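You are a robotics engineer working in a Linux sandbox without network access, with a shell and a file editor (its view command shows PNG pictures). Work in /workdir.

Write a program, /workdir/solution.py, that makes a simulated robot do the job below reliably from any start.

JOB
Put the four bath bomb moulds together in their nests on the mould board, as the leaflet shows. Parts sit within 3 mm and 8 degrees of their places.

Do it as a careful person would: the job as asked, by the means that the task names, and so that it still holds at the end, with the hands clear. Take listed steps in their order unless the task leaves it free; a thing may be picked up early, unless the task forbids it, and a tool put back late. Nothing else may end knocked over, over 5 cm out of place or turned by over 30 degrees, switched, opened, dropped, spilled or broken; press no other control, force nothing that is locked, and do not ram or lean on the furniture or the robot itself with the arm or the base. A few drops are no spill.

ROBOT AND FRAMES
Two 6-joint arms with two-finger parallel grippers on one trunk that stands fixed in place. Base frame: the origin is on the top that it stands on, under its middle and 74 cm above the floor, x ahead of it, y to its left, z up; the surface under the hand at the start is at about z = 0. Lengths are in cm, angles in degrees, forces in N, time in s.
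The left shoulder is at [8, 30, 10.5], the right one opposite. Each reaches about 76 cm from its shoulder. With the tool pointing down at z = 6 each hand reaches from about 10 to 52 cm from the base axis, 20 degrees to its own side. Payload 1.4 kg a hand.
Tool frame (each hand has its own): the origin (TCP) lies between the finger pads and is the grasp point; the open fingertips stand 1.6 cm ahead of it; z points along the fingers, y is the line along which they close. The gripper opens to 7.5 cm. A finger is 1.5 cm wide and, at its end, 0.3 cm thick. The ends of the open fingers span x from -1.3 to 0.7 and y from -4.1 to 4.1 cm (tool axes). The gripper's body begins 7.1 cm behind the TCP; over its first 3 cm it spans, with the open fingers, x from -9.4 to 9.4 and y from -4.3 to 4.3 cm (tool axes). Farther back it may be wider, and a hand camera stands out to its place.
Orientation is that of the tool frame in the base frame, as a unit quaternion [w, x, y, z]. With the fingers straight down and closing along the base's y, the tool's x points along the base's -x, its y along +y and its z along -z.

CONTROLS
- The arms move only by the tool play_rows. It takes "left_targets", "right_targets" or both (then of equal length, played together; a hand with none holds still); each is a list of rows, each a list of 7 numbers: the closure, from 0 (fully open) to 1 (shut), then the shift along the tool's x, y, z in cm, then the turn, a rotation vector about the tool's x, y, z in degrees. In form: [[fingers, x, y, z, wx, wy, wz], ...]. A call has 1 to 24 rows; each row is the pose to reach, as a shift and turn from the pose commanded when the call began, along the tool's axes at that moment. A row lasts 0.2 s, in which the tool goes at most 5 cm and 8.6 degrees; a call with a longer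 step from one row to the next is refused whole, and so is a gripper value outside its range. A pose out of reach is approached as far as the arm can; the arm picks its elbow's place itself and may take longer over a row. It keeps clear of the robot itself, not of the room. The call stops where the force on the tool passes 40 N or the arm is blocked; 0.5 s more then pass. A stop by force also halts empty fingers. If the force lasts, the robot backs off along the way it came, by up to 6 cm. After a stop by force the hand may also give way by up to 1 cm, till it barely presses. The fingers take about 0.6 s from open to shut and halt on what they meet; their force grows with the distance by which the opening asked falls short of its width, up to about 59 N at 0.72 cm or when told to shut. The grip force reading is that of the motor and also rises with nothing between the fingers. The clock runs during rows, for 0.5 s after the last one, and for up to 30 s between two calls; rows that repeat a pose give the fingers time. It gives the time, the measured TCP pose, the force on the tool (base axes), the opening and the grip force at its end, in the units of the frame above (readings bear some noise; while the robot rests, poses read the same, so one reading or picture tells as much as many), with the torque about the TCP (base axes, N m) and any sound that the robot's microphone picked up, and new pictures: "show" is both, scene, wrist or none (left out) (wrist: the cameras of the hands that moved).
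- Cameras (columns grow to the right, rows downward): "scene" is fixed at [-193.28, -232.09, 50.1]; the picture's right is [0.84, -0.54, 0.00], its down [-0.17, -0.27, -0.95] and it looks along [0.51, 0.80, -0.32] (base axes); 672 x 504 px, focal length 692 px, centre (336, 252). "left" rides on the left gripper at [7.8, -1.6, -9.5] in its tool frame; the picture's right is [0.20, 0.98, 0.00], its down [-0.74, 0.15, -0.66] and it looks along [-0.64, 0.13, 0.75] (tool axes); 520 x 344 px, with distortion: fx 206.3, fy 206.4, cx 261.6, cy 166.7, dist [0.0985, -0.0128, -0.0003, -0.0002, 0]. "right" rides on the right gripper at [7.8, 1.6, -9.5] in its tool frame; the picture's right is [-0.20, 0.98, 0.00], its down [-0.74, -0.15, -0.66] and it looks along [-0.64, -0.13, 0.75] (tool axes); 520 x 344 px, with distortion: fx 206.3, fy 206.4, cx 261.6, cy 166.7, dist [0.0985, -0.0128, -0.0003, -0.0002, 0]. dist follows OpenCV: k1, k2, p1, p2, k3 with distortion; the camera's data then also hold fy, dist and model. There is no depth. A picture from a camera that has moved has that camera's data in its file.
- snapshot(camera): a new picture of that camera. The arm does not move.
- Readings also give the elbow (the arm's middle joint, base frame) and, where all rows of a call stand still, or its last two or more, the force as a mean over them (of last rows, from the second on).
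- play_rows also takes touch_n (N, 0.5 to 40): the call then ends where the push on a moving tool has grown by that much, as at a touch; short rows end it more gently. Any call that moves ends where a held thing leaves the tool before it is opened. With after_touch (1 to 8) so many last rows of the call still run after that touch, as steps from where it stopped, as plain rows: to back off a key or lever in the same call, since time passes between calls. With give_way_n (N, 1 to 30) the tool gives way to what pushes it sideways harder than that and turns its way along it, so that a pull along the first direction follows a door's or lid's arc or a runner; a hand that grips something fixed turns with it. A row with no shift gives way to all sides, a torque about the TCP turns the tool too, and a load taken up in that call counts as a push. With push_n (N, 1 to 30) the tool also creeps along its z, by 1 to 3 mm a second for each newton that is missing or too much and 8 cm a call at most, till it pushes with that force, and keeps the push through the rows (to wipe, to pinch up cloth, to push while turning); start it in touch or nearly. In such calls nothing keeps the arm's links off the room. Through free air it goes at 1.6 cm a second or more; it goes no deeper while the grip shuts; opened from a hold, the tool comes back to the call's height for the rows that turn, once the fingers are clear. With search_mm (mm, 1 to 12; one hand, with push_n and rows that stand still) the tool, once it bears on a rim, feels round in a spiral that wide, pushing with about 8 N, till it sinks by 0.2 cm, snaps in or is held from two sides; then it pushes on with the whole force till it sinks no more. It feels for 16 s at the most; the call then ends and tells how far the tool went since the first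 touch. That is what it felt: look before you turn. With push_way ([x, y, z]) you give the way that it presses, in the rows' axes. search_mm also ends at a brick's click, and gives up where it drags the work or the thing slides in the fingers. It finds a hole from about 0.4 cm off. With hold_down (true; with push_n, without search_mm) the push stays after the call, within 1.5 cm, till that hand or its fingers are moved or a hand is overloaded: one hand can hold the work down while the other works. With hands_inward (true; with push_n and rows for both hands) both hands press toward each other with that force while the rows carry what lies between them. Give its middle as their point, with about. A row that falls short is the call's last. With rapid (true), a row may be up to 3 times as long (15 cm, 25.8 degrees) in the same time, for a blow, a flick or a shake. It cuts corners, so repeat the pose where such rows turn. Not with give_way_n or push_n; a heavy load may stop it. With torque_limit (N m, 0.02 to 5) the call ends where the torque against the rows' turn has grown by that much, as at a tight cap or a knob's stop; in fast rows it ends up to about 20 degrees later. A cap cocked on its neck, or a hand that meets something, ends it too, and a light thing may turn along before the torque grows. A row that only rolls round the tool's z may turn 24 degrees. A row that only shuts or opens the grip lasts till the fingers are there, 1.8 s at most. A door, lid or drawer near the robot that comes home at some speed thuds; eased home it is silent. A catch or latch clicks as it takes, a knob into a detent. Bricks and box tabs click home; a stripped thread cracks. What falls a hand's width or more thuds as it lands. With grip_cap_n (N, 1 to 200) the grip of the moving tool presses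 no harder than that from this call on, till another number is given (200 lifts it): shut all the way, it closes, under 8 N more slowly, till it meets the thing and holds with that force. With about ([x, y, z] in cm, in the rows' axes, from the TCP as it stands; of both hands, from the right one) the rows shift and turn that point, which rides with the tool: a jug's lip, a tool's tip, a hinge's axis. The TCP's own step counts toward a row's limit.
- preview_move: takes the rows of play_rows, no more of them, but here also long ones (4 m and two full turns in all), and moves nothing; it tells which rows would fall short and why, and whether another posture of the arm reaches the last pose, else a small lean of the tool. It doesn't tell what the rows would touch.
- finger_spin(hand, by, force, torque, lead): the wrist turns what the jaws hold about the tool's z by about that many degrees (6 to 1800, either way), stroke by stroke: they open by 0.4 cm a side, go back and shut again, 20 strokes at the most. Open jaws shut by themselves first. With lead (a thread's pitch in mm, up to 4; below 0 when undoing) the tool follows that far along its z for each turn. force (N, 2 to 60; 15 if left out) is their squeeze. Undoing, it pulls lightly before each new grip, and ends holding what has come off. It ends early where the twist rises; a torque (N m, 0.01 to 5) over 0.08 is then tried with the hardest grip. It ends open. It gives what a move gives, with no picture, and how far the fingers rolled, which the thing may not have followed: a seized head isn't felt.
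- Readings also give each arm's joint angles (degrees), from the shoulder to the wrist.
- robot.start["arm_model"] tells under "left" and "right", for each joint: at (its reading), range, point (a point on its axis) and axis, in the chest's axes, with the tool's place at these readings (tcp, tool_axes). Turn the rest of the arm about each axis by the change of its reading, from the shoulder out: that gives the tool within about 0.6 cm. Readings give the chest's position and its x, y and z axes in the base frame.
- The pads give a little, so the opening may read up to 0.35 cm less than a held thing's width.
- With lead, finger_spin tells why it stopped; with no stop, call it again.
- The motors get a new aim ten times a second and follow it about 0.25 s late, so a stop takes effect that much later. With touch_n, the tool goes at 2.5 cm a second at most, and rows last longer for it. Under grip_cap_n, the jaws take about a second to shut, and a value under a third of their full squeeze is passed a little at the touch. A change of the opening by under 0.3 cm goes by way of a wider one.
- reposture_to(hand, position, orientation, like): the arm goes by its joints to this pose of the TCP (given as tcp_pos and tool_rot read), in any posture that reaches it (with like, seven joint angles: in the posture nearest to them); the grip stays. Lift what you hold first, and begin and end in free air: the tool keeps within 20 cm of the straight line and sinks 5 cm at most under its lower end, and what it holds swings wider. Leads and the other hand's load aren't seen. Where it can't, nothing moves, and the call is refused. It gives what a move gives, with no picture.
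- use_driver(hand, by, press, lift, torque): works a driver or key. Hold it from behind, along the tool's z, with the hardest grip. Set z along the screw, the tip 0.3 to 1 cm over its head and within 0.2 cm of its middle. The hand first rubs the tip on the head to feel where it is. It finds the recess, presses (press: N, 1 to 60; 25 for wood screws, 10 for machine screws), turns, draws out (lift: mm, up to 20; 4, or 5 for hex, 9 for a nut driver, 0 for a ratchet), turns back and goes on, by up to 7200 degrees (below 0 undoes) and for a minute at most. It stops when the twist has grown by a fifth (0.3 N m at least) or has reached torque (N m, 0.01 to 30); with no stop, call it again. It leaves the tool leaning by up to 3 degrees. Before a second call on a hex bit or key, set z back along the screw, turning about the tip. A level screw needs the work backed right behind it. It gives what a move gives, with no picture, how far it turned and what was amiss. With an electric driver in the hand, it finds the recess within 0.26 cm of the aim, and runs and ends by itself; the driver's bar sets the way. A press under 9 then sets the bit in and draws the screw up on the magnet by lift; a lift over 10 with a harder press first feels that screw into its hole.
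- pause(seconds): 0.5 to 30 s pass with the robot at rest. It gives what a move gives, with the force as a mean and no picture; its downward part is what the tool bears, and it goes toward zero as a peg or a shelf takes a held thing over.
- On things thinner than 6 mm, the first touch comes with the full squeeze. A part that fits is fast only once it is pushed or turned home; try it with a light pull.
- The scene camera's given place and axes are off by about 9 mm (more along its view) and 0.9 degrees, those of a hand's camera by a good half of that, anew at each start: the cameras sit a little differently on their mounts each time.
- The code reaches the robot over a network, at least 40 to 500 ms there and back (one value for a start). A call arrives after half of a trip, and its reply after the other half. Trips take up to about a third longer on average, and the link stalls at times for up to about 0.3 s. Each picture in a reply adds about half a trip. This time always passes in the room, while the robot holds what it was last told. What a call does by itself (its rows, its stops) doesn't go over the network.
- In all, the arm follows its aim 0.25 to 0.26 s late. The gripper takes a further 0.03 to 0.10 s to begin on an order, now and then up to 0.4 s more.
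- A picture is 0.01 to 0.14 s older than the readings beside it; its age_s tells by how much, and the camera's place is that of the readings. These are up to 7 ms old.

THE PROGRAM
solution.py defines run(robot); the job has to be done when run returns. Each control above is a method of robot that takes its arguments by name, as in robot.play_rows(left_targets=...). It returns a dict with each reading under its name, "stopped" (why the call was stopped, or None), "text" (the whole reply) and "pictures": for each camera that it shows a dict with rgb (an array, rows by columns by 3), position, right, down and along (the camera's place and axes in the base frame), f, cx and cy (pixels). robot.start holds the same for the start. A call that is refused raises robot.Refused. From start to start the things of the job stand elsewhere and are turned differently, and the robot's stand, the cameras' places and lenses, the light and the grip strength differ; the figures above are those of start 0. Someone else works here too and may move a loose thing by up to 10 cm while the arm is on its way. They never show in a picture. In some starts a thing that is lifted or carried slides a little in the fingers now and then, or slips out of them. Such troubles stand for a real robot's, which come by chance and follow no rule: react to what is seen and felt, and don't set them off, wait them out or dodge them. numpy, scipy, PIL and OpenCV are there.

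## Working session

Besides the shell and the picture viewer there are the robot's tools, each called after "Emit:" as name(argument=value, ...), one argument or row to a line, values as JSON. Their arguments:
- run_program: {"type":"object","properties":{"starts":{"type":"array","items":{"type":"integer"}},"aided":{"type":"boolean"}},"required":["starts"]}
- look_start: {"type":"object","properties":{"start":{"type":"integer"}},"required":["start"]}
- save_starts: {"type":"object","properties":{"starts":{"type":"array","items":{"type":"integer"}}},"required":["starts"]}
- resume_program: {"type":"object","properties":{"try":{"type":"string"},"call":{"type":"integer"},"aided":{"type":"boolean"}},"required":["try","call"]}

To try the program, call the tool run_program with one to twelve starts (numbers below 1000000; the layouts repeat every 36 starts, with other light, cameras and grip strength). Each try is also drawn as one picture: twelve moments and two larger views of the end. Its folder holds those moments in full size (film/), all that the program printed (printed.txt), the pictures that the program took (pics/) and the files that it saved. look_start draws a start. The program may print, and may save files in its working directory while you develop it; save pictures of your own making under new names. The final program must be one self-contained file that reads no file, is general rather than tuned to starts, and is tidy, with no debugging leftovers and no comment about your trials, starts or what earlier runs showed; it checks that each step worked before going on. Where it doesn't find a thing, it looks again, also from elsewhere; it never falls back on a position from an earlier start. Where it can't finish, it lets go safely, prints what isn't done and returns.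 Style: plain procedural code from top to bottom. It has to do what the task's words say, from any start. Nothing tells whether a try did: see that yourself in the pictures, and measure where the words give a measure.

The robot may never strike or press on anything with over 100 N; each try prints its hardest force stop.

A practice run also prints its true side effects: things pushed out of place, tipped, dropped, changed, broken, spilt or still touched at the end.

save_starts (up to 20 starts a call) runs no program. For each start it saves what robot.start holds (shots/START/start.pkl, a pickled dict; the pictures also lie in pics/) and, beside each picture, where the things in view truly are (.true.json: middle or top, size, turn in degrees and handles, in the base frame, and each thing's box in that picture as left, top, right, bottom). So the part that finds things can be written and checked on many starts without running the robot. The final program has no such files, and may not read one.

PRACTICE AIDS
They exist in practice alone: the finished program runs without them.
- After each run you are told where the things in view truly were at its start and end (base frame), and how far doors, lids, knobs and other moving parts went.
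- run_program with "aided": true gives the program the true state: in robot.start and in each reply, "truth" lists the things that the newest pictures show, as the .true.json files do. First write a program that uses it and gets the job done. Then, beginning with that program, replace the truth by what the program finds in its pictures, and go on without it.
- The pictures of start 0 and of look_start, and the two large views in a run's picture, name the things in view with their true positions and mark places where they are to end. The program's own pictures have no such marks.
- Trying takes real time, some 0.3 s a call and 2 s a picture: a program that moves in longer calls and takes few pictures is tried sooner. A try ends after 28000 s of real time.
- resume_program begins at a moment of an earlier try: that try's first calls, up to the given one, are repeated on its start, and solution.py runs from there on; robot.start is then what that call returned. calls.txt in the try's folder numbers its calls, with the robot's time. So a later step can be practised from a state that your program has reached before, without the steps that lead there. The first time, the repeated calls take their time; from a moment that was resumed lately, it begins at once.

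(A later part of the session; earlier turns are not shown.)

```bash
cd /workdir && cat src/b_see.py
```

```text
# ---------------------------------------------------------------- what is known

def new_world(robot):
    """The arms, and a filter with room for each arm's errors and each thing's pose."""
    S = Record(robot=robot, arms={}, things={}, slots={}, views=[], leaflet=None, done=[],
               failed=[], shunned=[])
    for k, name in enumerate(SHAPES):
        S.slots[name] = slice(42 + 6 * k, 48 + 6 * k)
    S.state = np.zeros(42 + 6 * len(SHAPES))
    S.cov = np.diag(np.r_[ARM_SPREAD, ARM_SPREAD, np.zeros(6 * len(SHAPES))] ** 2)
    for k, hand in enumerate(HANDS):
        picture = robot.start["pictures"][hand]
        base = np.add(robot.start["arm_model"][hand]["point"][0], robot.start["chest position"])
        base[2] = robot.start["chest position"][2]
        lens = Record(focal=np.array([picture["f"], picture["fy"]]), dist=np.array(picture["dist"], float),
                      centre=np.array([picture["cx"], picture["cy"]]), size=picture["rgb"].shape[1::-1])
        lens.rays = pixel_rays(lens)
        arm = Record(hand=hand, base=base, slot=slice(21 * k, 21 * k + 21), lens=lens, held=None,
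                     closure=0.0, heading=np.zeros(6))
        take_readings(arm, robot.start)
        axes = np.array([picture["right"], picture["down"], picture["along"]]).T
        arm.mount = inv(forward(arm, arm.q)) @ pose(Rotation.from_matrix(axes).as_matrix(), picture["position"])
        arm.aim = arm.seen_at = arm.q
        S.arms[hand] = arm
    return S


def take_readings(arm, reply):
    w, x, y, z = reply[arm.hand + "_tool_rot"]
    arm.q = inverse(arm, pose(Rotation.from_quat([x, y, z, w]).as_matrix(), reply[arm.hand + "_tcp_pos"]))
    arm.opening = reply[arm.hand + "_grip_width"]


def set_thing(S, name, on, T, spread):
    """Note a thing at T in the frame of what it is on: the table, the board or a hand."""
    slot = S.slots[name]
    S.things[name] = Record(on=on, T=T)
    S.state[slot], S.cov[slot], S.cov[:, slot] = 0, 0, 0
    loosen(S, name, spread)


def loosen(S, name, spread):
    """Add doubt to a thing's pose: across, up, in tilt and in yaw (cm and degrees)."""
    across, up, tilt, yaw = spread
    yaw *= family_of(name) != "round"
    S.cov[S.slots[name], S.slots[name]] += np.diag(np.r_[across, across, up, rad([tilt, tilt, yaw])] ** 2)


def own_pose(S, name, state=None):
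    return S.things[name].T @ nudge((S.state if state is None else state)[S.slots[name]])


def where(S, name, state=None):
    """A thing's pose in the base frame."""
    on, state = S.things[name].on, S.state if state is None else state
    if on in HANDS:
        under = true_tool(S.arms[on], S.arms[on].q, state[S.arms[on].slot])
    else:
        under = own_pose(S, "board", state) if on == "board" else np.eye(4)
    return under @ own_pose(S, name, state)


def fade_wobble(S, arm, q):
    """The wobble that the last picture showed holds only near the posture it was taken in."""
    keep = np.exp(-length(q - arm.seen_at) / 0.5 - 0.02)
    slot = slice(arm.slot.stop - 6, arm.slot.stop)
    S.state[slot] *= keep
    S.cov[slot] *= keep
    S.cov[:, slot] *= keep
    S.cov[slot, slot] += np.diag(WOBBLE ** 2) * (1 - keep ** 2)
    arm.seen_at = q


def camera_pose(S, view, state=None):
    arm = view.arm
    return true_tool(arm, view.q, (S.state if state is None else state)[..., arm.slot]) @ arm.mount


# ---------------------------------------------------------------- pictures

def pixels(lens, points):
    """Where points in the camera's frame show in its picture."""
    xy = points[..., :2] / np.maximum(points[..., 2:], 0.01)
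    r2 = np.minimum((xy ** 2).sum(-1, keepdims=True), 3.5)
    return np.clip(lens.centre + lens.focal * xy * (1 + lens.dist[0] * r2 + lens.dist[1] * r2 ** 2), -3e3, 3e3)


def pixel_rays(lens):
    bent = (vector(*np.meshgrid(*map(np.arange, lens.size))) - lens.centre) / lens.focal
    xy = bent
    for _ in range(12):
        r2 = (xy ** 2).sum(-1, keepdims=True)
        xy = bent / (1 + lens.dist[0] * r2 + lens.dist[1] * r2 ** 2)
    return vector(xy[..., 0], xy[..., 1], 1.0).astype(np.float32)


def in_frame(lens, uv, border):
    return ((uv > border) & (uv < np.subtract(lens.size, border + 1))).all(-1)


def sample(image, uv):
    uv = np.asarray(uv, np.float32)
    return cv2.remap(image, uv[..., 0], uv[..., 1], cv2.INTER_LINEAR)


def mask_of(lens, test):
    """A picture's mask from a test on a coarse grid of its rays."""
    rays = lens.rays[1::3, 1::3]
    coarse = test(rays.reshape(-1, 3)).reshape(rays.shape[:2]).astype(np.uint8)
    return cv2.resize(coarse, lens.size, interpolation=cv2.INTER_NEAREST) > 0


def gripper_mask(arm, opening):
    return mask_of(arm.lens, lambda rays: hidden_by_gripper(opening, arm.mount[:3, 3], apply(arm.mount, 50 * rays)))


def make_view(arm, picture):
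    """A picture, white-balanced, with each pixel's colour as a point on the hue plane."""
    view = Record(arm=arm, q=arm.q, opening=arm.opening, rgb=picture["rgb"], free=~gripper_mask(arm, arm.opening))
    image = cv2.GaussianBlur(view.rgb.astype(np.float32), (0, 0), 0.6)
    shown = image[view.free][::7]
    bright = shown[shown.min(1) >= np.percentile(shown.min(1), 40)]
    view.image = image * np.float32(190 / np.maximum(np.median(bright, 0), 1))
    r, g, b = np.moveaxis((view.image + 8) / (view.image.sum(2, keepdims=True) + 24), 2, 0)
    view.chroma = vector((2 * r - g - b) / 6 ** 0.5, (g - b) / 2 ** 0.5).astype(np.float32)
    return view


def colour_mask(view, family, strength=0.055):
    hue, tolerance = rad(HUE[family])
    chroma = cv2.GaussianBlur(view.chroma, (0, 0), 0.7)
    near = abs(wrap(np.arctan2(chroma[..., 1], chroma[..., 0]) - hue)) < tolerance
    return near & (length(chroma) > strength) & (view.image.max(2) > 30)


def across_edges(image, uv, normal, reach):
    """The picture along short lines across edge points, in half pixels."""
    steps = np.arange(-reach - 1, reach + 1.1, 0.5)
    return steps[1:-1], sample(image, uv[:, None] + normal[:, None] * steps[:, None])


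def strongest(steps, strength, reach):
    """Offset and height of the best peak in each row, nearer ones preferred."""
    peaks = np.zeros_like(strength)
    middle = strength[:, 1:-1]
    peaks[:, 1:-1] = middle * ((middle >= strength[:, :-2]) & (middle > strength[:, 2:]))
    j = np.clip((peaks * np.exp(-(steps / reach) ** 2)).argmax(1), 1, len(steps) - 2)
    i = np.arange(len(j))
    a, b, c = strength[i, j - 1], strength[i, j], strength[i, j + 1]
    return steps[j] + 0.5 * np.clip(0.5 * (a - c) / np.minimum(a - 2 * b + c, -1e-6), -1, 1), peaks[i, j]


def edge_lines(lens, C, points, ways, outward):
    """Edge points in the picture, with normals that point off the thing."""
    uv = pixels(lens, apply(C, points))
    normal = (pixels(lens, apply(C, points + 0.01 * ways)) - uv)[:, ::-1] * [1, -1]
    normal /= length(normal)[:, None] + 1e-9
    off = pixels(lens, apply(C, points + 0.01 * outward)) - uv
    return uv, normal * np.where((normal * off).sum(1) < 0, -1, 1)[:, None]


def edge_errors(lens, C, points, found, normal):
    """Distances of edge points from the edges found, and their slopes for a nudge of the thing."""
    moved = C @ nudge(np.vstack([np.zeros(6), 1e-4 * np.eye(6)]))
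    errors = ((pixels(lens, apply(moved, points)) - found) * normal).sum(-1)
    return errors[0], (errors[1:] - errors[0]).T / 1e-4


def fit_mount(arm, views):
    """Find how the camera sits on the gripper from the outlines of the open fingers."""
    rows = [(np.add(a, s * np.subtract(b, a)), np.subtract(b, a), (0, side, 0)) for line, side in FINGER_EDGES
            for a, b in zip(line, line[1:]) for s in np.linspace(0.05, 0.95, 12)]
    points, ways, outward = np.array(rows).transpose(1, 0, 2)
    points, ways, outward = on_fingers(points, FULL_OPENING), on_fingers(ways, 0), on_fingers(outward, 0)
    image = np.mean([view.image.max(2) for view in views], 0)
    given = C = inv(arm.mount)
    prior = np.diag(np.r_[[0.5] * 3, [0.008] * 3] ** -2.0)
    for reach in (24, 24, 16, 16, 10, 10, 6, 6, 4, 4, 3, 3, 2, 2):
        uv, normal = edge_lines(arm.lens, C, points, ways, outward)
        steps, shade = across_edges(image, uv, normal, reach)
        offset, strength = strongest(steps, np.maximum(shade[:, 2:] - shade[:, :-2], 0), reach)
        for _ in range(2):
            error, J = edge_errors(arm.lens, C, points, uv + normal * offset[:, None], normal)
            J = J @ adjoint(C)
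            weight = np.clip((strength - 5) / 15, 0, 1) / (1 + (error / (0.3 * reach)) ** 2) / (0.5 * reach) ** 2
            pull = J.T @ (weight * error) + prior @ twist(C @ inv(given))
            C = nudge(-np.linalg.solve(J.T @ (J * weight[:, None]) + prior, pull)) @ C
    arm.mount = inv(C)


# ---------------------------------------------------------------- fitting known shapes

def in_camera(S, view, name, state=None):
    if S.things[name].on == view.arm.hand:
        return inv(view.arm.mount) @ own_pose(S, name, state)
    return inv(camera_pose(S, view, state)) @ where(S, name, state)


def visible_edges(S, view, name, state):
    """Indices of a thing's edge points in sight, and which of them lie on its outline."""
    shape, C, arm = SHAPES[name], in_camera(S, view, name, state), view.arm
    eye = inv(C)[:3, 3]
    a, b = (((eye - shape.points) * face).sum(1) > 0 for face in (shape.face, shape.other))
    seen = apply(C, shape.points)
    k = np.flatnonzero((a | b) & ((shape.ways[:, 2] == 0) | (a != b)) & (seen[:, 2] > 1)
                       & in_frame(arm.lens, pixels(arm.lens, seen), 6))
    outward = shape.face + shape.other
    k = k[~hidden_by_walls(shape.walls, eye, shape.points[k] + 0.004 * outward[k])]
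    k = k[~hidden_by_gripper(view.opening, arm.mount[:3, 3], apply(arm.mount, seen[k]))]
    for other in S.things:
        if other == name or (other == "board" and S.things[name].on != "board"):
            continue
        D = in_camera(S, view, other, state)
        middle = apply(D, [(0, 0, 2.5)])[0]
        if other == "board" or (length(np.cross(seen[k], middle)) < 4.5 * length(seen[k])).any():
            k = k[~hidden_by_walls(SHAPES[other].fat_walls, inv(D)[:3, 3], apply(inv(D), seen[k]))]
    beyond = eye + 3 * (shape.points[k] + 0.02 * outward[k] - eye)
    outline = (a[k] != b[k]) & ~hidden_by_walls(shape.walls, eye, beyond)
    return (k[outline], outline[outline]) if name == "board" else (k, outline)


def match_edges(view, name, C, k, outline, reach):
    """Look across a thing's edges for dark rims, for its colour's border or, close by, for any step."""
    shape = SHAPES[name]
    uv, normal = edge_lines(view.arm.lens, C, shape.points[k], shape.ways[k], (shape.face + shape.other)[k])
    steps, shade = across_edges(view.image, uv, normal, reach)
    change = shade[:, 2:] - shade[:, :-2]
    if name == "board":
        strength = np.maximum(change.mean(2) - 6, 0)
    elif reach > 3:
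        hue = rad(HUE[family_of(name)][0])
        colour = across_edges(view.chroma, uv, normal, reach)[1] @ [np.cos(hue), np.sin(hue)]
        strength = 500 * np.maximum(colour[:, :-2] - colour[:, 2:], 0) * outline[:, None]
    else:
        strength = length(change) / 1.7
    offset, strength = strongest(steps, strength, reach)
    return uv + normal * offset[:, None], normal, np.clip((strength - 2.5) / 7, 0, 1)


def state_slopes(S, view, name, state, camera_slopes):
    """How a thing's pose as the camera sees it changes with the filter's state."""
    slopes, on = np.zeros((6, len(state))), S.things[name].on
    slopes[:, S.slots[name]] = np.eye(6)
    if on == "board":
        slopes[:, S.slots["board"]] = adjoint(own_pose(S, name, state))
    if on != view.arm.hand:
        slopes[:, view.arm.slot] = -adjoint(in_camera(S, view, name, state)) @ camera_slopes
    return slopes


def fit_edges(S, view, names, reaches, start=None):
    """An iterated Kalman update on the things' edges. It changes nothing yet.

    Gives the new state and covariance, how surprising they are, and for each thing
    the number of edge points in sight and the share of them that fit.
    """
    lens, state = view.arm.lens, S.state if start is None else start
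    varied = S.state + 1e-4 * np.eye(len(state))[view.arm.slot]
    camera_slopes = twist(inv(camera_pose(S, view)) @ camera_pose(S, view, varied)).T / 1e-4
    for step, reach in enumerate(reaches):
        if step in (0, len(reaches) - 3):
            edges = {name: visible_edges(S, view, name, state) for name in names}
            fits = {name: (0, 0.0) for name in names}
        found = {name: match_edges(view, name, in_camera(S, view, name, state), *edges[name], reach)
                 for name in names if len(edges[name][0]) > 8}
        for _ in range(2):
            A, g = np.zeros_like(S.cov), np.zeros_like(state)
            for name, (spots, normal, sure) in found.items():
                points = SHAPES[name].points[edges[name][0]]
                error, J = edge_errors(lens, in_camera(S, view, name, state), points, spots, normal)
                weight = sure / (1 + (error / (0.25 * reach)) ** 2) / (0.3 * reach) ** 2
                weight *= min(1, 100 / (sure.sum() + 1))
                slopes = state_slopes(S, view, name, state, camera_slopes)
                A += slopes.T @ (J.T @ (J * weight[:, None])) @ slopes
                g -= slopes.T @ (J.T @ (weight * error))
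                fits[name] = (len(points), float(np.mean((sure > 0.2) & (abs(error) < 0.8))))
            spread = np.eye(len(state)) + A @ S.cov
            pull = np.linalg.solve(spread, g + A @ (state - S.state))
            state = S.state + S.cov @ pull
    cov = np.linalg.solve(spread.T, S.cov)
    return Record(state=state, cov=(cov + cov.T) / 2, surprise=pull @ S.cov @ pull, fits=fits)


def fits_well(name, fit):
    count, share = fit.fits[name]
    return count >= 25 and share >= 0.55


def observe(S, view, names, reaches=(5, 3, 3, 2, 2)):
    """Update the filter with those of the things that show where they are expected. Gives their names."""
    fade_wobble(S, view.arm, view.q)
    names, loosened = [name for name in names if name in S.things], False
    while names:
        fit = fit_edges(S, view, names, reaches)
        poor = [name for name in names if not fits_well(name, fit)]
        if not loosened and (fit.surprise > 30 or any(fit.fits[name][0] >= 25 for name in poor)):
            loosened, before = True, S.cov.copy()
            for name in names:
                loosen(S, name, (0.2, 0.2, 3, 4) if S.things[name].on in HANDS else (0.2, 0, 0, 2))
        elif poor:
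            names = [name for name in names if name not in poor]
        else:
            S.state, S.cov = fit.state, fit.cov
            return names
    if loosened:
        S.cov = before
    return []


# ---------------------------------------------------------------- finding things

def hidden_by_scenery(S, eye, points):
    back = inv(S.leaflet)
    return np.any([hidden_by_hull(corners, apply(back, [eye])[0], apply(back, points))
                   for corners in leaflet_boxes()], 0)


def from_above(S, view, image, xs, ys, z):
    """A picture laid out on a level plane, with the mask of the cells that it shows."""
    points = apply(inv(camera_pose(S, view)), vector(*np.meshgrid(xs, ys), z))
    uv = pixels(view.arm.lens, points)
    shown = (sample(view.free.astype(np.uint8), uv) > 0) & (points[..., 2] > 1) & (length(points) < 55)
    return sample(image, uv), shown


def board_guesses(S, view):
    """Poses at which the dark nest rims, and the parts in them, would match the picture best."""
    cell, half = 0.4, 24
    xs, ys = np.arange(-5, 68, cell), np.arange(-85, 70, cell)
    dark = cv2.morphologyEx(view.image.max(2), cv2.MORPH_BLACKHAT, np.ones((15, 15), np.uint8))
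    rims = [SHAPES["board"].points[SHAPES["board"].other[:, 2] > 0]]
    rims += [apply(flat(*at, 0), np.c_[grow(outline_of(f), by), outline_of(f)[:, 0]])
             for f, at in NEST.items() for by in (-0.5, -1.0, 1.7)]
    layers = [(np.minimum(dark / 60, 1), RIM_TOP, rims[0], np.vstack(rims[1:]))]
    for family in sorted({family_of(name) for name, thing in S.things.items() if thing.on == "board"}):
        top = max(own_pose(S, name)[2, 3] + min(HEIGHT[kind_of(name)], 4.4) for name, thing in S.things.items()
                  if thing.on == "board" and family_of(name) == family and kind_of(name) != "plunger")
        ring = np.c_[polygon(1.4, 12) + NEST[family], np.zeros(12)]
        layers.append((0.25 * colour_mask(view, family).astype(np.float32), top - 0.5, ring, None))
    maps = [np.multiply(*from_above(S, view, image, xs, ys, z)) for image, z, _, _ in layers]
    rows, columns = np.nonzero(maps[0])
    if len(rows) < 100:
        return []
    crop = np.s_[max(rows.min() - 5, 0):rows.max() + 5, max(columns.min() - 5, 0):columns.max() + 5]
    maps = [cv2.GaussianBlur(layer[crop], (0, 0), 1.0) for layer in maps]
    guesses = []
    for yaw in rad(np.arange(0, 360, 6)):
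        score = 0
        for layer, (_, _, plus, minus) in zip(maps, layers):
            kernel = np.zeros((2 * half + 1, 2 * half + 1), np.float32)
            for points, sign in ((plus, 1), (minus, -1)):
                if points is not None:
                    at = np.clip(np.round(points @ turn(2, yaw).T / cell).astype(int) + half, 0, 2 * half)
                    np.add.at(kernel, (at[:, 1], at[:, 0]), sign / len(points))
            score = score + cv2.filter2D(layer, -1, kernel, borderType=cv2.BORDER_CONSTANT)
        i, j = np.unravel_index(score.argmax(), score.shape)
        guesses.append((score[i, j], flat(xs[crop[1]][j], ys[crop[0]][i], 0, yaw)))
    guesses.sort(key=lambda guess: -guess[0])
    distinct = []
    for score, T in guesses:
        if score > 0.1 and all(length(twist(inv(T) @ other) * [1, 1, 1, 1, 1, 8]) > 2.5 for other in distinct):
            distinct.append(T)
    return distinct[:5]


def period_of(name):
    return 2 * np.pi / SYMMETRY.get(family_of(name), 1)


def locate(S, view, name, guesses, reaches, least_share, least_count=25):
    """Fit a thing from each guess (on, pose, spread) and note the best fit, if it is good.

    Where the thing has not moved since it was last seen, this also sharpens the arm's errors.
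    """
    fade_wobble(S, view.arm, view.q)
    before, best = (S.things, S.state, S.cov), None
    for on, T, spread in guesses:
        S.things, S.state, S.cov = (kept.copy() for kept in before)
        set_thing(S, name, on, T, spread)
        fit = fit_edges(S, view, [name], reaches)
        count, share = fit.fits[name]
        if count >= least_count and share > least_share and fit.surprise < 35:
            least_share, best = share, (S.things, fit.state, fit.cov)
            C = in_camera(S, view, name, fit.state)
            if share > 0.9:
                break
    S.things, S.state, S.cov = before
    if best is None:
        return False
    if name in S.things and S.things[name].on == best[0][name].on:
        change = inv(in_camera(S, view, name)) @ C
        rest = 0 if family_of(name) == "round" else wrap(yaw_of(change), period_of(name))
        alike = flat(0, 0, 0, rest - yaw_of(change))
        start = S.state.copy()
        start[S.slots[name]] = twist(nudge(start[S.slots[name]]) @ change @ alike)
        if length(change[:3, 3]) < 8 and abs(rest) < 0.3:
            fit = fit_edges(S, view, [name], (3, 2, 2), start)
            if fit.fits[name][1] > least_share - 0.1 and fit.surprise < 25:
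                S.state, S.cov = fit.state, fit.cov
                return True
    S.things, S.state, S.cov = best
    return True


def find_board(S, view):
    bare = not any(thing.on == "board" for thing in S.things.values())
    guesses = [("table", T, (3, 0.03, 0.05, 8)) for T in board_guesses(S, view)]
    return locate(S, view, "board", guesses, (10, 8, 6, 4, 3, 2, 2), 0.85 if bare else 0.75, 170 if bare else 80)


def find_leaflet(S, views):
    """Find the leaflet by its coloured drawings. Its frame is at the middle of its foot."""
    maps = [(inv(camera_pose(S, view)), view.arm.lens, view.free.astype(np.float32),
             {f: cv2.GaussianBlur(colour_mask(view, f, 0.04).astype(np.float32), (0, 0), 3) for f in DRAWINGS})
            for view in views if camera_pose(S, view)[0, 2] > 0.2]

    def scores(poses):
        total = 0
        for family, spots in DRAWINGS.items():
            left, up = np.transpose(spots)
            points = apply(poses, vector(up * np.sin(LEAFLET_TILT), left, up * np.cos(LEAFLET_TILT)))
            colour, shown = 0, 0.3
            for back, lens, free, colours in maps:
                uv = pixels(lens, apply(back, points))
                colour, shown = colour + sample(colours[family] * free, uv), shown + sample(free, uv)
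            total = total + (colour / shown).sum(1)
        return total

    best = S.leaflet
    if best is None:
        poses = flat(*np.reshape(np.meshgrid(np.arange(28, 56, 1.5), np.arange(-60, 45, 1.2), 0, 0), (4, -1)))
        best = poses[scores(poses).argmax()]
    for step in (0.8, 0.5, 0.25):
        x, y, yaw = np.reshape(np.meshgrid(*[np.arange(-3, 4) * step] * 3), (3, -1))
        poses = best @ flat(x, y, 0, yaw / 20)
        best = poses[scores(poses).argmax()]
    if scores(best[None])[0] < 3.5:
        return False
    S.leaflet = best
    return True


def silhouette(lens, name, C, origin=(0, 0), size=None):
    mask = np.zeros((size or lens.size)[::-1], np.uint8)
    for outer, _, low, high in SHAPES[name].prisms:
        rings = vector(outer[:, 0], outer[:, 1], np.array([[low], [high]]))
        uv = np.int32(8 * (pixels(lens, apply(C, rings)) - origin))
        for ring in uv:
            cv2.fillPoly(mask, [ring], 1, shift=3)
        for side in np.stack([uv[0], uv[1], np.roll(uv[1], 1, 0), np.roll(uv[0], 1, 0)], 1):
            cv2.fillConvexPoly(mask, side, 1, shift=3)
    return mask > 0


def find_blobs(S, view, family):
    """Patches of a family's colour on the table, each with the mask of where it could have shown."""
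    lens, camera = view.arm.lens, camera_pose(S, view)
    free = view.free & ~mask_of(lens, lambda rays: hidden_by_scenery(
        S, camera[:3, 3], on_level(camera, rays, 2.0)))
    for name, thing in S.things.items():
        if name != "board" and (thing.on == view.arm.hand or name in S.done):
            C = in_camera(S, view, name)
            if C[2, 3] > 3:
                free &= cv2.dilate(silhouette(lens, name, C).astype(np.uint8), np.ones((5, 5))) == 0
    mask = cv2.morphologyEx((colour_mask(view, family) & free).astype(np.uint8), cv2.MORPH_CLOSE, np.ones((3, 3)))
    for other in HUE:
        if other != family:
            free &= ~colour_mask(view, other)
    blobs = []
    for contour in cv2.findContours(mask, cv2.RETR_EXTERNAL, cv2.CHAIN_APPROX_SIMPLE)[0]:
        if cv2.contourArea(contour) > 100:
            filled = cv2.drawContours(np.zeros_like(mask), [contour], -1, 1, -1)
            filled = cv2.morphologyEx(filled, cv2.MORPH_OPEN, np.ones((3, 3))) > 0
            if filled.sum() > 100:
                ray = lens.rays[filled].mean(0)
                at = on_level(camera, ray[None], 2.0)[0]
                reach = length(at - camera[:3, 3])
                if reach < 60 and 3 < filled.sum() * (reach / lens.focal[0]) ** 2 / length(ray) ** 3 < 70:
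                    rim = cv2.dilate(np.pad(filled, 2).astype(np.uint8), np.ones((5, 5))) > np.pad(filled, 2)
                    blobs.append(Record(mask=filled, free=free | filled, whole=np.pad(free, 2)[rim].mean()))
    return blobs


def on_level(camera, rays, z):
    """Where rays of a camera meet a level plane; those that miss it end far off."""
    ways = rays @ camera[:3, :3].T
    return camera[:3, 3] + ways * ((z - camera[2, 3]) / np.minimum(ways[:, 2], -0.05))[:, None]


def match_blob(S, view, blob, name, stances):
    """How well a part covers a blob in each stance: a list of (overlap, pose), the best first."""
    lens, camera = view.arm.lens, camera_pose(S, view)
    x, y, w, h = cv2.boundingRect(blob.mask.astype(np.uint8))
    pad = max(w, h) // 2
    origin, size = (x - pad, y - pad), (w + 2 * pad, h + 2 * pad)
    mask, free = (np.pad(m, pad)[y:y + size[1], x:x + size[0]] for m in (blob.mask, blob.free))
    rays = np.pad(lens.rays, ((pad, pad), (pad, pad), (0, 0)), "edge")[y:y + size[1], x:x + size[0]]
    aim, middle, matches = on_level(camera, rays[mask].mean(0)[None], 0.0)[0], None, []
    for stance in stances:
        centre = apply(stance, [(0, 0, HEIGHT[kind_of(name)] / 2)])[0]
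        middle = on_level(camera, rays[mask].mean(0)[None], centre[2])[0] if middle is None else middle
        for step in range(3 if matches else 5):
            T = pose(t=middle - centre) @ stance
            drawn = silhouette(lens, name, inv(camera) @ T, origin, size)
            shown = drawn & free
            if shown.sum() < 20:
                return sorted(matches, key=lambda match: -match[0])
            at = on_level(camera, rays[shown].mean(0)[None], 0.0)[0]
            way = middle - camera[:3, 3]
            way += (aim - at) * -way[2] / camera[2, 3]
            scale = np.sqrt(shown.sum() / mask.sum()) * (1 - 0.5 / np.sqrt(mask.sum()))
            level = np.clip(camera[2, 3] + scale * way[2], centre[2] - 1.0, centre[2] + 1.5)
            middle = camera[:3, 3] + way * (level - camera[2, 3]) / way[2]
        if shown.sum() > 0.6 * drawn.sum():
            matches.append(((shown & mask).sum() / (shown | mask).sum(), T))
    return sorted(matches, key=lambda match: -match[0])


def upright_stances(name):
    period = period_of(name)
    return [flat(0, 0, TRAY_FLOOR / 2, yaw) for yaw in np.arange(0, period - 0.01, rad(12 + 20 * (period < 0.6)))]


def find_parts(S, view, wanted):
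    """Look for loose parts in a picture and note those found. Gives their names."""
    found, camera = [], camera_pose(S, view)
    for family in sorted({family_of(name) for name in wanted}):
        loose = [name for name in ORDER if family_of(name) == family and name not in S.done
                 and name != view.arm.held]
        offers = []
        for blob in find_blobs(S, view, family):
            if blob.whole < (0.85 if len(wanted) > 1 else 0.5):
                continue
            matches = {name: match_blob(S, view, blob, name, upright_stances(name)) for name in loose}
            best = max([match[0][0] for match in matches.values() if match], default=0)
            offers += [(match[0][0], name, match, blob) for name, match in matches.items()
                       if match and match[0][0] > max(0.74, best - 0.02) and name in wanted]
        taken = []
        for best, name, matches, blob in sorted(offers, key=lambda offer: -offer[0]):
            if name in found or any(blob is other for other in taken):
                continue
            poses = []
            for overlap, T in matches:
                if overlap > best - 0.04 and all(abs(wrap(yaw_of(T) - yaw_of(other), period_of(name)))
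                                                 > rad(20) for other in poses):
                    way = apply(T, [(0, 0, 2)])[0] - camera[:3, 3]
                    poses.append(pose(t=way * (TRAY_FLOOR / 2 - T[2, 3]) / way[2]) @ T)
            guesses = [("table", T, (1.5, 0.22, 0.1, 12)) for T in poses[:3]]
            if locate(S, view, name, guesses, (6, 5, 4, 3, 2, 2), 0.58, 35):
                found.append(name)
                taken.append(blob)
    return found
```

```bash
cd /workdir && cat src/c_move.py
```

```text
# ---------------------------------------------------------------- keeping clear

def arm_balls(arm, q, opening):
    """Balls that cover the hand and, after those, the arm: centres and radii."""
    (shoulder, elbow, wrist, centre), T = arm_points(arm, q)
    hand = np.vstack([np.c_[on_fingers(FINGER_POINTS, opening), np.zeros(2 * len(FINGER_POINTS))],
                      BODY_BALLS, (*arm.mount[:3, 3], 2.0)])
    pitch = q[..., 1:4].sum(-1)
    motor = vector(-np.cos(pitch) * np.cos(q[..., 0]), -np.cos(pitch) * np.sin(q[..., 0]), np.sin(pitch))
    links = [centre, centre + 3 * motor, centre + 6.5 * motor, wrist, (2 * wrist + elbow) / 3,
             (wrist + 2 * elbow) / 3, elbow, (elbow + shoulder) / 2]
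    return (np.concatenate([apply(T, hand[:, :3]), np.stack(links, -2)], -2),
            np.r_[hand[:, 3], 3.6, 3.6, 3.6, 4, 4, 4, 5, 4.5], len(hand))


def posts_of(S, name):
    """Upright cylinders that cover a part: x, y, radius, top."""
    T, height = where(S, name), HEIGHT[kind_of(name)]
    if tilt_of(T) > 0.2:
        x, y, z = apply(T, [(0, 0, height / 2)])[0]
        return [(x, y, 3.8, z + 3)]
    x, y, z = T[:3, 3]
    if kind_of(name) == "plunger":
        return [(x, y, 2.5, z + 1.6), (x, y, 1.35, z + height)]
    return [(x, y, 2.5 if kind_of(name) == "base" else 2.9, z + height)]


def post_gaps(points, posts):
    x, y, radius, top = np.transpose(posts)
    out = np.hypot(points[..., :1] - x, points[..., 1:2] - y) - radius
    up = points[..., 2:] - top
    return (np.hypot(np.maximum(out, 0), np.maximum(up, 0)) + np.minimum(np.maximum(out, up), 0)).min(-1)


def hull_gaps(points, corners):
    planes = ConvexHull(corners).equations
    return (points @ planes[:, :3].T + planes[:, 3]).max(-1)


def load_points(name):
    """Points round the bottom and the top of a part."""
    top = 1.3 if kind_of(name) == "plunger" else 2.8
    return np.vstack([np.c_[polygon(2.8, 10), np.zeros(10)], np.c_[polygon(top, 6), [HEIGHT[kind_of(name)]] * 6]])


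def clearance(S, arm, q, opening, skip=(), load=None):
    """The room left, beyond a safe margin, at these true joint angles; and the lowest point's height."""
    points, radii, on_hand = arm_balls(arm, q, opening)
    floor = np.full(len(radii), 1.0)
    floor[[0, 1, len(FINGER_POINTS), len(FINGER_POINTS) + 1]] = -1.0
    if load is not None:
        points = np.concatenate([apply(forward(arm, q), load), points], -2)
        radii, floor = np.r_[np.zeros(len(load)), radii], np.r_[np.full(len(load), -1.0), floor]
        on_hand += len(load)
    other = S.arms[HANDS[arm.hand == "left"]]
    gaps = [points[..., 2] - floor, post_gaps(points, [(0, 0, 3.5, 99), (*other.base[:2], 6, 16)]) - 0.5]
    gaps.append(post_gaps(points, [(*arm.base[:2], 3.5, 14)]) + 99 * (np.arange(len(radii)) >= on_hand))
    posts = [post for name, thing in S.things.items() if name != "board" and name not in skip
             and thing.on not in HANDS for post in posts_of(S, name)]
    if posts:
        gaps.append(post_gaps(points, posts) - 0.5)
    if "board" not in skip:
        gaps.append(hull_gaps(points, apply(where(S, "board"), box_corners((-9, -9, -5), (9, 9, RIM_TOP)))) - 0.2)
    gaps += [hull_gaps(points, apply(S.leaflet, corners)) - 1.5 for corners in leaflet_boxes()]
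    gaps.append(S.leaflet[0, 3] + 22 - points[..., 0])
    centres, sizes, _ = arm_balls(other, other.q, other.opening)
    for centre, size in zip(centres[-15:], sizes[-15:]):
        gaps.append(length(points - centre) - size - 4)
    return (np.min(gaps, 0) - radii).min(-1), (points[..., 2] - radii).min(-1)


def joint_room(q):
    return np.minimum(q - JOINT_LOW, JOINT_HIGH - q).min(-1)


def pose_costs(S, arm, T, opening, skip=()):
    """How awkward tool poses are; infinite where out of reach or too near to anything."""
    q = inverse(arm, T)
    room = joint_room(q - S.state[arm.slot][:6])
    costs, ok = np.full(room.shape, np.inf), room > rad(3)
    if ok.any():
        gap = clearance(S, arm, q[ok], opening, skip)[0]
        costs[ok] = np.where(gap > 0, np.exp(-np.maximum(gap, 0) / 0.8) + np.exp(-(room[ok] - rad(3)) / rad(4))
                             + 0.05 * q[ok][:, 5] ** 2 + 0.3 * q[ok][:, 4] ** 2, np.inf)
    return costs


# ---------------------------------------------------------------- moving

def to_polar(arm, T):
    """A tool pose about the arm's axis: bearing, radius, height, yaw, lean, bank and outward tilt."""
    x, y, _ = T[:3, 3] - arm.base
    bearing = np.arctan2(y, x)
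    yaw, pitch, bank = Rotation.from_matrix(turn(2, -bearing) @ T[:3, :3] @ DOWN).as_euler("ZYX")
    return np.array([bearing, np.hypot(x, y), T[2, 3], yaw, -pitch, bank, 0])


def from_polar(arm, polar):
    bearing, radius, z, yaw, lean, bank, tilt = np.moveaxis(np.asarray(polar, float), -1, 0)
    R = turn(2, bearing) @ turn(1, -tilt) @ turn(2, yaw) @ turn(1, -lean) @ turn(0, bank) @ DOWN
    return pose(R, vector(arm.base[0] + radius * np.cos(bearing), arm.base[1] + radius * np.sin(bearing), z))


def polar_gap(a, b):
    return length((b - a) * [(a[1] + b[1]) / 2, 1, 1, 12, 15, 15, 15])


def path_through(arm, corners):
    legs = [np.linspace(a, b, int(polar_gap(a, b) / 1.5) + 2)[1:] for a, b in zip(corners, corners[1:])]
    return from_polar(arm, np.vstack([corners[:1]] + legs))


def plan_path(S, arm, goal, skip=()):
    """The shortest of many paths to a goal that keeps clear, if possible high enough to pass over any part."""
    a, b = to_polar(arm, tool_now(S, arm)), to_polar(arm, goal)
    load = apply(own_pose(S, arm.held), load_points(arm.held)) if arm.held else None
    random, routes = np.random.default_rng(0), [[a, b]]
    for k in range(500):
        height, radius, tilt = random.uniform((8, 18, -0.3), (20, 55, 0.4))
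        vias = np.array([a, b])
        vias[:, 1] = np.clip(vias[:, 1], min(radius, 22), radius)
        vias[:, 2] = np.maximum(vias[:, 2], height)
        vias[:, 6] = max(tilt, 0) * (k % 3 > 0)
        if k % 2:
            vias += random.normal(0, (0.15, 3, 1.5, 0.2, 0.1, 0, 0), (2, 7))
        routes.append([a, *vias, b])
    routes.sort(key=lambda route: sum(map(polar_gap, route, route[1:])))
    fallback = None
    for route in routes:
        path = path_through(arm, route)
        q = inverse(arm, path)
        room = joint_room(q - S.state[arm.slot][:6])
        if room.min() < min(room[0], room[-1], rad(2)) - 0.005:
            continue
        gap, lowest = clearance(S, arm, q, arm.opening, skip, load)
        way = np.r_[0, np.cumsum(length(np.diff(path[:, :3, 3], axis=0)))]
        spare = gap - np.minimum(1.2, np.minimum(gap[0] + 0.15 * way, gap[-1] + 0.15 * (way[-1] - way)))
        aside = [length(path[:, :2, 3] - path[end, :2, 3]) for end in (0, -1)]
        above = lowest - np.minimum(7, np.minimum(lowest[0] + 0.6 * aside[0], lowest[-1] + 0.6 * aside[1]))
        if spare.min() > -0.2 and above.min() > -1:
            return path
        worth = min(spare.min(), -0.2) + 0.1 * min(above.min(), 0)
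        if (spare.min() > -0.2 or gap.min() > min(gap[0], gap[-1], 0) - 0.1) and (not fallback or worth > fallback[0]):
            fallback = worth, path
    if not fallback:
        raise Trouble("no clear way for the %s arm" % arm.hand)
    return fallback[1]


def play(S, arm, poses, **options):
    """Play commanded poses as rows. A stop is trouble."""
    steps = twist(inv(forward(arm, arm.aim)) @ poses)
    rows = np.c_[np.full(len(steps), arm.closure), steps[:, :3], np.degrees(steps[:, 3:])]
    try:
        reply = S.robot.play_rows(**{arm.hand + "_targets": rows.tolist()}, **options)
    except S.robot.Refused as refusal:
        raise Trouble("a move was refused: %s" % refusal)
    take_readings(arm, reply)
    arm.aim = inverse(arm, poses[-1])
    if reply["stopped"] or length(poses[-1, :3, 3] - forward(arm, arm.q)[:3, 3]) > 4:
        arm.aim = arm.q
        raise Trouble("the %s arm stopped: %s" % (arm.hand, reply["stopped"] or "it fell short"))
    return reply


def stand(S, arm, **options):
    return play(S, arm, forward(arm, arm.aim)[None], **options)


def look(S, arm):
    return make_view(arm, stand(S, arm, show="wrist")["pictures"][arm.hand])


def set_opening(S, arm, opening):
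    arm.closure = float(np.clip(1 - opening / FULL_OPENING, 0, 1))
    stand(S, arm, grip_cap_n=GRIP_FORCE)


def follow(S, arm, path):
    """Run along true tool poses, starting and ending each call gently."""
    q = joints_for(S, arm, path)
    q += (arm.aim - q[0]) * np.linspace(1, 0, len(q))[:, None]
    arm.heading = np.sign(q[-1] - q[-2])
    steps = twist(inv(forward(arm, q[:-1])) @ forward(arm, q[1:]))
    effort = np.r_[0, np.cumsum(np.maximum(length(steps[:, :3]) / 2.6, length(steps[:, 3:]) / rad(5.2)) + 1e-6)]
    marks = np.linspace(0, effort[-1], int(effort[-1] / 21) + 2)
    for start, end in zip(marks, marks[1:]):
        s = np.linspace(0, 1, int(end - start) + 4)[1:]
        at = start + (end - start) * s * s * (3 - 2 * s)
        play(S, arm, forward(arm, vector(*[np.interp(at, effort, angles) for angles in q.T])))


def swing_to(S, arm, polar):
    follow(S, arm, path_through(arm, [to_polar(arm, tool_now(S, arm)), np.array(polar, float)]))


def home_of(arm):
    return np.array([rad(55) * np.sign(arm.base[1]), 22, 19, 0, rad(20), 0, 0])


def park(S, arm):
    if polar_gap(to_polar(arm, tool_now(S, arm)), home_of(arm)) > 5:
        follow(S, arm, plan_path(S, arm, from_polar(arm, home_of(arm))))


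def travel(S, arm, goal, skip=()):
    park(S, S.arms[HANDS[arm.hand == "left"]])
    fade_wobble(S, arm, joints_for(S, arm, goal))
    follow(S, arm, plan_path(S, arm, goal, skip))


def creep(S, arm, goal, tolerance=0.05, tries=3):
    """Go straight to a true tool pose close by, making up for sag and friction by the readings."""
    wanted = joints_for(S, arm, goal)
    if joint_room(wanted) < -rad(2):
        raise Trouble("the %s arm is at the end of its reach" % arm.hand)
    for _ in range(tries):
        miss = twist(inv(forward(arm, arm.q)) @ forward(arm, wanted))
        if length(miss[:3]) < tolerance and length(miss[3:]) < tolerance / 6:
            break
        heading = np.where(abs(wanted - arm.q) > 0.4 * JOINT_PLAY, np.sign(wanted - arm.q), arm.heading)
        lead = np.clip(arm.aim - arm.q + (heading - arm.heading) * JOINT_PLAY, -rad(2.5), rad(2.5))
        arm.heading, start = heading, forward(arm, arm.aim)
        step = twist(inv(start) @ forward(arm, np.clip(wanted + lead, JOINT_LOW, JOINT_HIGH)))
        count = min(22, int(max(length(step[:3]) / 0.7, length(step[3:]) / rad(3))) + 1)
        play(S, arm, start @ nudge(np.minimum(np.arange(1, count + 2) / count, 1)[:, None] * step))


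def raised(T, height):
    return pose(t=vector(0, 0, height)) @ T


# ---------------------------------------------------------------- looking round

def sweep(S, arm, bearings, lean):
    """Pictures from a ring so near to the arm's own axis that nothing on the table reaches it."""
    for bearing in bearings:
        swing_to(S, arm, (rad(bearing) * np.sign(arm.base[1]), 22, 19, 0, rad(lean), 0, 0))
        S.views.append(look(S, arm))
    swing_to(S, arm, home_of(arm))


def survey(S):
    """Find the board and the leaflet, and with them the errors of both arms and their cameras."""
    for arm in S.arms.values():
        x, y, z, w = Rotation.from_matrix(forward(arm, arm.q)[:3, :3]).as_quat()
        try:
            take_readings(arm, S.robot.reposture_to(
                hand=arm.hand, position=(forward(arm, arm.q)[:3, 3] + (-1.5, 0, 0.5)).tolist(),
                orientation=[w, x, y, z], like=S.robot.start[arm.hand + "_joint angles"]))
            arm.aim = inverse(arm, pose(t=(-1.5, 0, 0.5)) @ forward(arm, arm.aim))
        except S.robot.Refused:
            pass
        swing_to(S, arm, np.r_[to_polar(arm, tool_now(S, arm))[0], home_of(arm)[1:]])
        swing_to(S, arm, home_of(arm))
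    for bearings, lean in (((45, 15, -15, -45, -70), 15), ((30, 0, -30, -58), 28), ((30, 0, -30, -58), 10)):
        for arm in S.arms.values():
            sweep(S, arm, bearings, lean)
            views = [view for view in S.views if view.arm is arm]
            if len(views) == len(bearings):
                fit_mount(arm, views)
                for view in views:
                    view.free = ~gripper_mask(arm, view.opening)
        if sum(find_board(S, view) for view in S.views) and find_leaflet(S, S.views):
            return
        S.things = {}
    raise Trouble("the board or the leaflet is not to be seen")


def viewpoints(S, arm, spots):
    """Clear poses to look from, and how well each shows each spot."""
    grid = np.meshgrid(rad(np.arange(-100, 101, 20)), (20, 28, 36, 44), (13, 18), rad([-95, -50, 0, 50, 95]),
                       rad([-15, 5, 25]), 0, 0)
    poses = from_polar(arm, np.reshape(grid, (7, -1)).T)
    poses = poses[pose_costs(S, arm, poses, FULL_OPENING) < 0.7]
    cameras = poses @ arm.mount
    seen = apply(inv(cameras), spots)
    uv = pixels(arm.lens, seen)
    room = cv2.distanceTransform(np.pad(~gripper_mask(arm, FULL_OPENING), 1).astype(np.uint8), cv2.DIST_L2, 3)
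    whole = (seen[..., 2] > 1) & (sample(room, uv) > 3.5 * arm.lens.focal[0] / np.maximum(seen[..., 2], 1))
    steep = (cameras[:, 2:3, 3] - spots[:, 2]) / length(seen)
    return poses, whole * np.clip((55 - length(seen)) / 25, 0, 1) * np.clip((steep - 0.25) / 0.3, 0, 1)


def search(S, spots, interest, found, most):
    """Look from one place after another, at what is of most interest, until found(view) says so."""
    options = {hand: viewpoints(S, arm, spots) for hand, arm in S.arms.items()}
    interest = np.array(interest, float)
    for _ in range(most):
        gains = {}
        for hand, (poses, shows) in options.items():
            far = length(twist(inv(tool_now(S, S.arms[hand])) @ poses) * [1, 1, 1, 10, 10, 10])
            gains[hand] = shows @ interest / (1 + far / 150)
        hand = max(gains, key=lambda hand: gains[hand].max(initial=0))
        if gains[hand].max(initial=0) == 0:
            break
        k, (poses, shows) = gains[hand].argmax(), options[hand]
        interest *= 1 - 0.85 * shows[k]
        shows[length(twist(inv(poses[k]) @ poses) * [1, 1, 1, 10, 10, 10]) < 9] = 0
        try:
            travel(S, S.arms[hand], poses[k])
        except Trouble:
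            continue
        S.views.append(look(S, S.arms[hand]))
        if found(S.views[-1]):
            return True
    return False


def table_spots(S):
    """A grid over the part of the table that belongs to the job."""
    x, y = np.reshape(np.meshgrid(np.arange(-40, 18, 3), np.arange(-54, 49, 3)), (2, -1))
    spots = apply(S.leaflet, vector(x, y, 2.0))
    outside = np.min([hull_gaps(spots, apply(S.leaflet, corners)) for corners in leaflet_boxes()], 0) > 1
    return spots[outside & (post_gaps(spots, [(0, 0, 6, 9)] + [(*arm.base[:2], 6, 9) for arm in S.arms.values()]) > 0)]


def search_parts(S, names, most=24):
    """Look for parts, first about where they were last seen, then all over the table."""
    spots, missing = table_spots(S), set(names)
    interest = np.ones(len(spots))
    for name in names:
        if name in S.things:
            interest += 60 * np.exp(-(length(spots - where(S, name)[:3, 3]) / 11) ** 2)
            del S.things[name]
    if len(names) > 1:
        for view in S.views:
            interest *= 1 - 0.7 * shown_in(S, view, spots)

    def found(view):
        missing.difference_update(find_parts(S, view, [name for name in ORDER if name not in S.done]))
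        return not missing

    return search(S, spots, interest, found, most)


def shown_in(S, view, spots):
    seen = apply(inv(camera_pose(S, view)), spots)
    free = cv2.erode(view.free.astype(np.uint8), np.ones((41, 41)), borderValue=0)
    return (seen[:, 2] > 1) & (length(seen) < 42) & (sample(free, pixels(view.arm.lens, seen)[None])[0] > 0)


def study_board(S):
    """Look at the board from several sides with each arm, which shows the arms' errors."""
    spots = apply(where(S, "board"), [(*at, RIM_TOP) for at in NEST.values()])
    for arm in S.arms.values():
        poses, shows = viewpoints(S, arm, spots)
        q, visited = inverse(arm, poses), [view.q for view in S.views if view.arm is arm]
        for _ in range(3):
            novelty = np.min([length((q - other) * [2, 2, 2, 1.5, 1.5, 0.7]) for other in visited], 0)
            worth = np.minimum(novelty, 1.5) * np.maximum(shows.sum(1) - 2.2, 0)
            if worth.max(initial=0) > 0:
                visited.append(q[worth.argmax()])
                try:
                    travel(S, arm, poses[worth.argmax()])
                except Trouble:
                    continue
                S.views.append(look(S, arm))
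                find_board(S, S.views[-1])
    find_leaflet(S, S.views)
```

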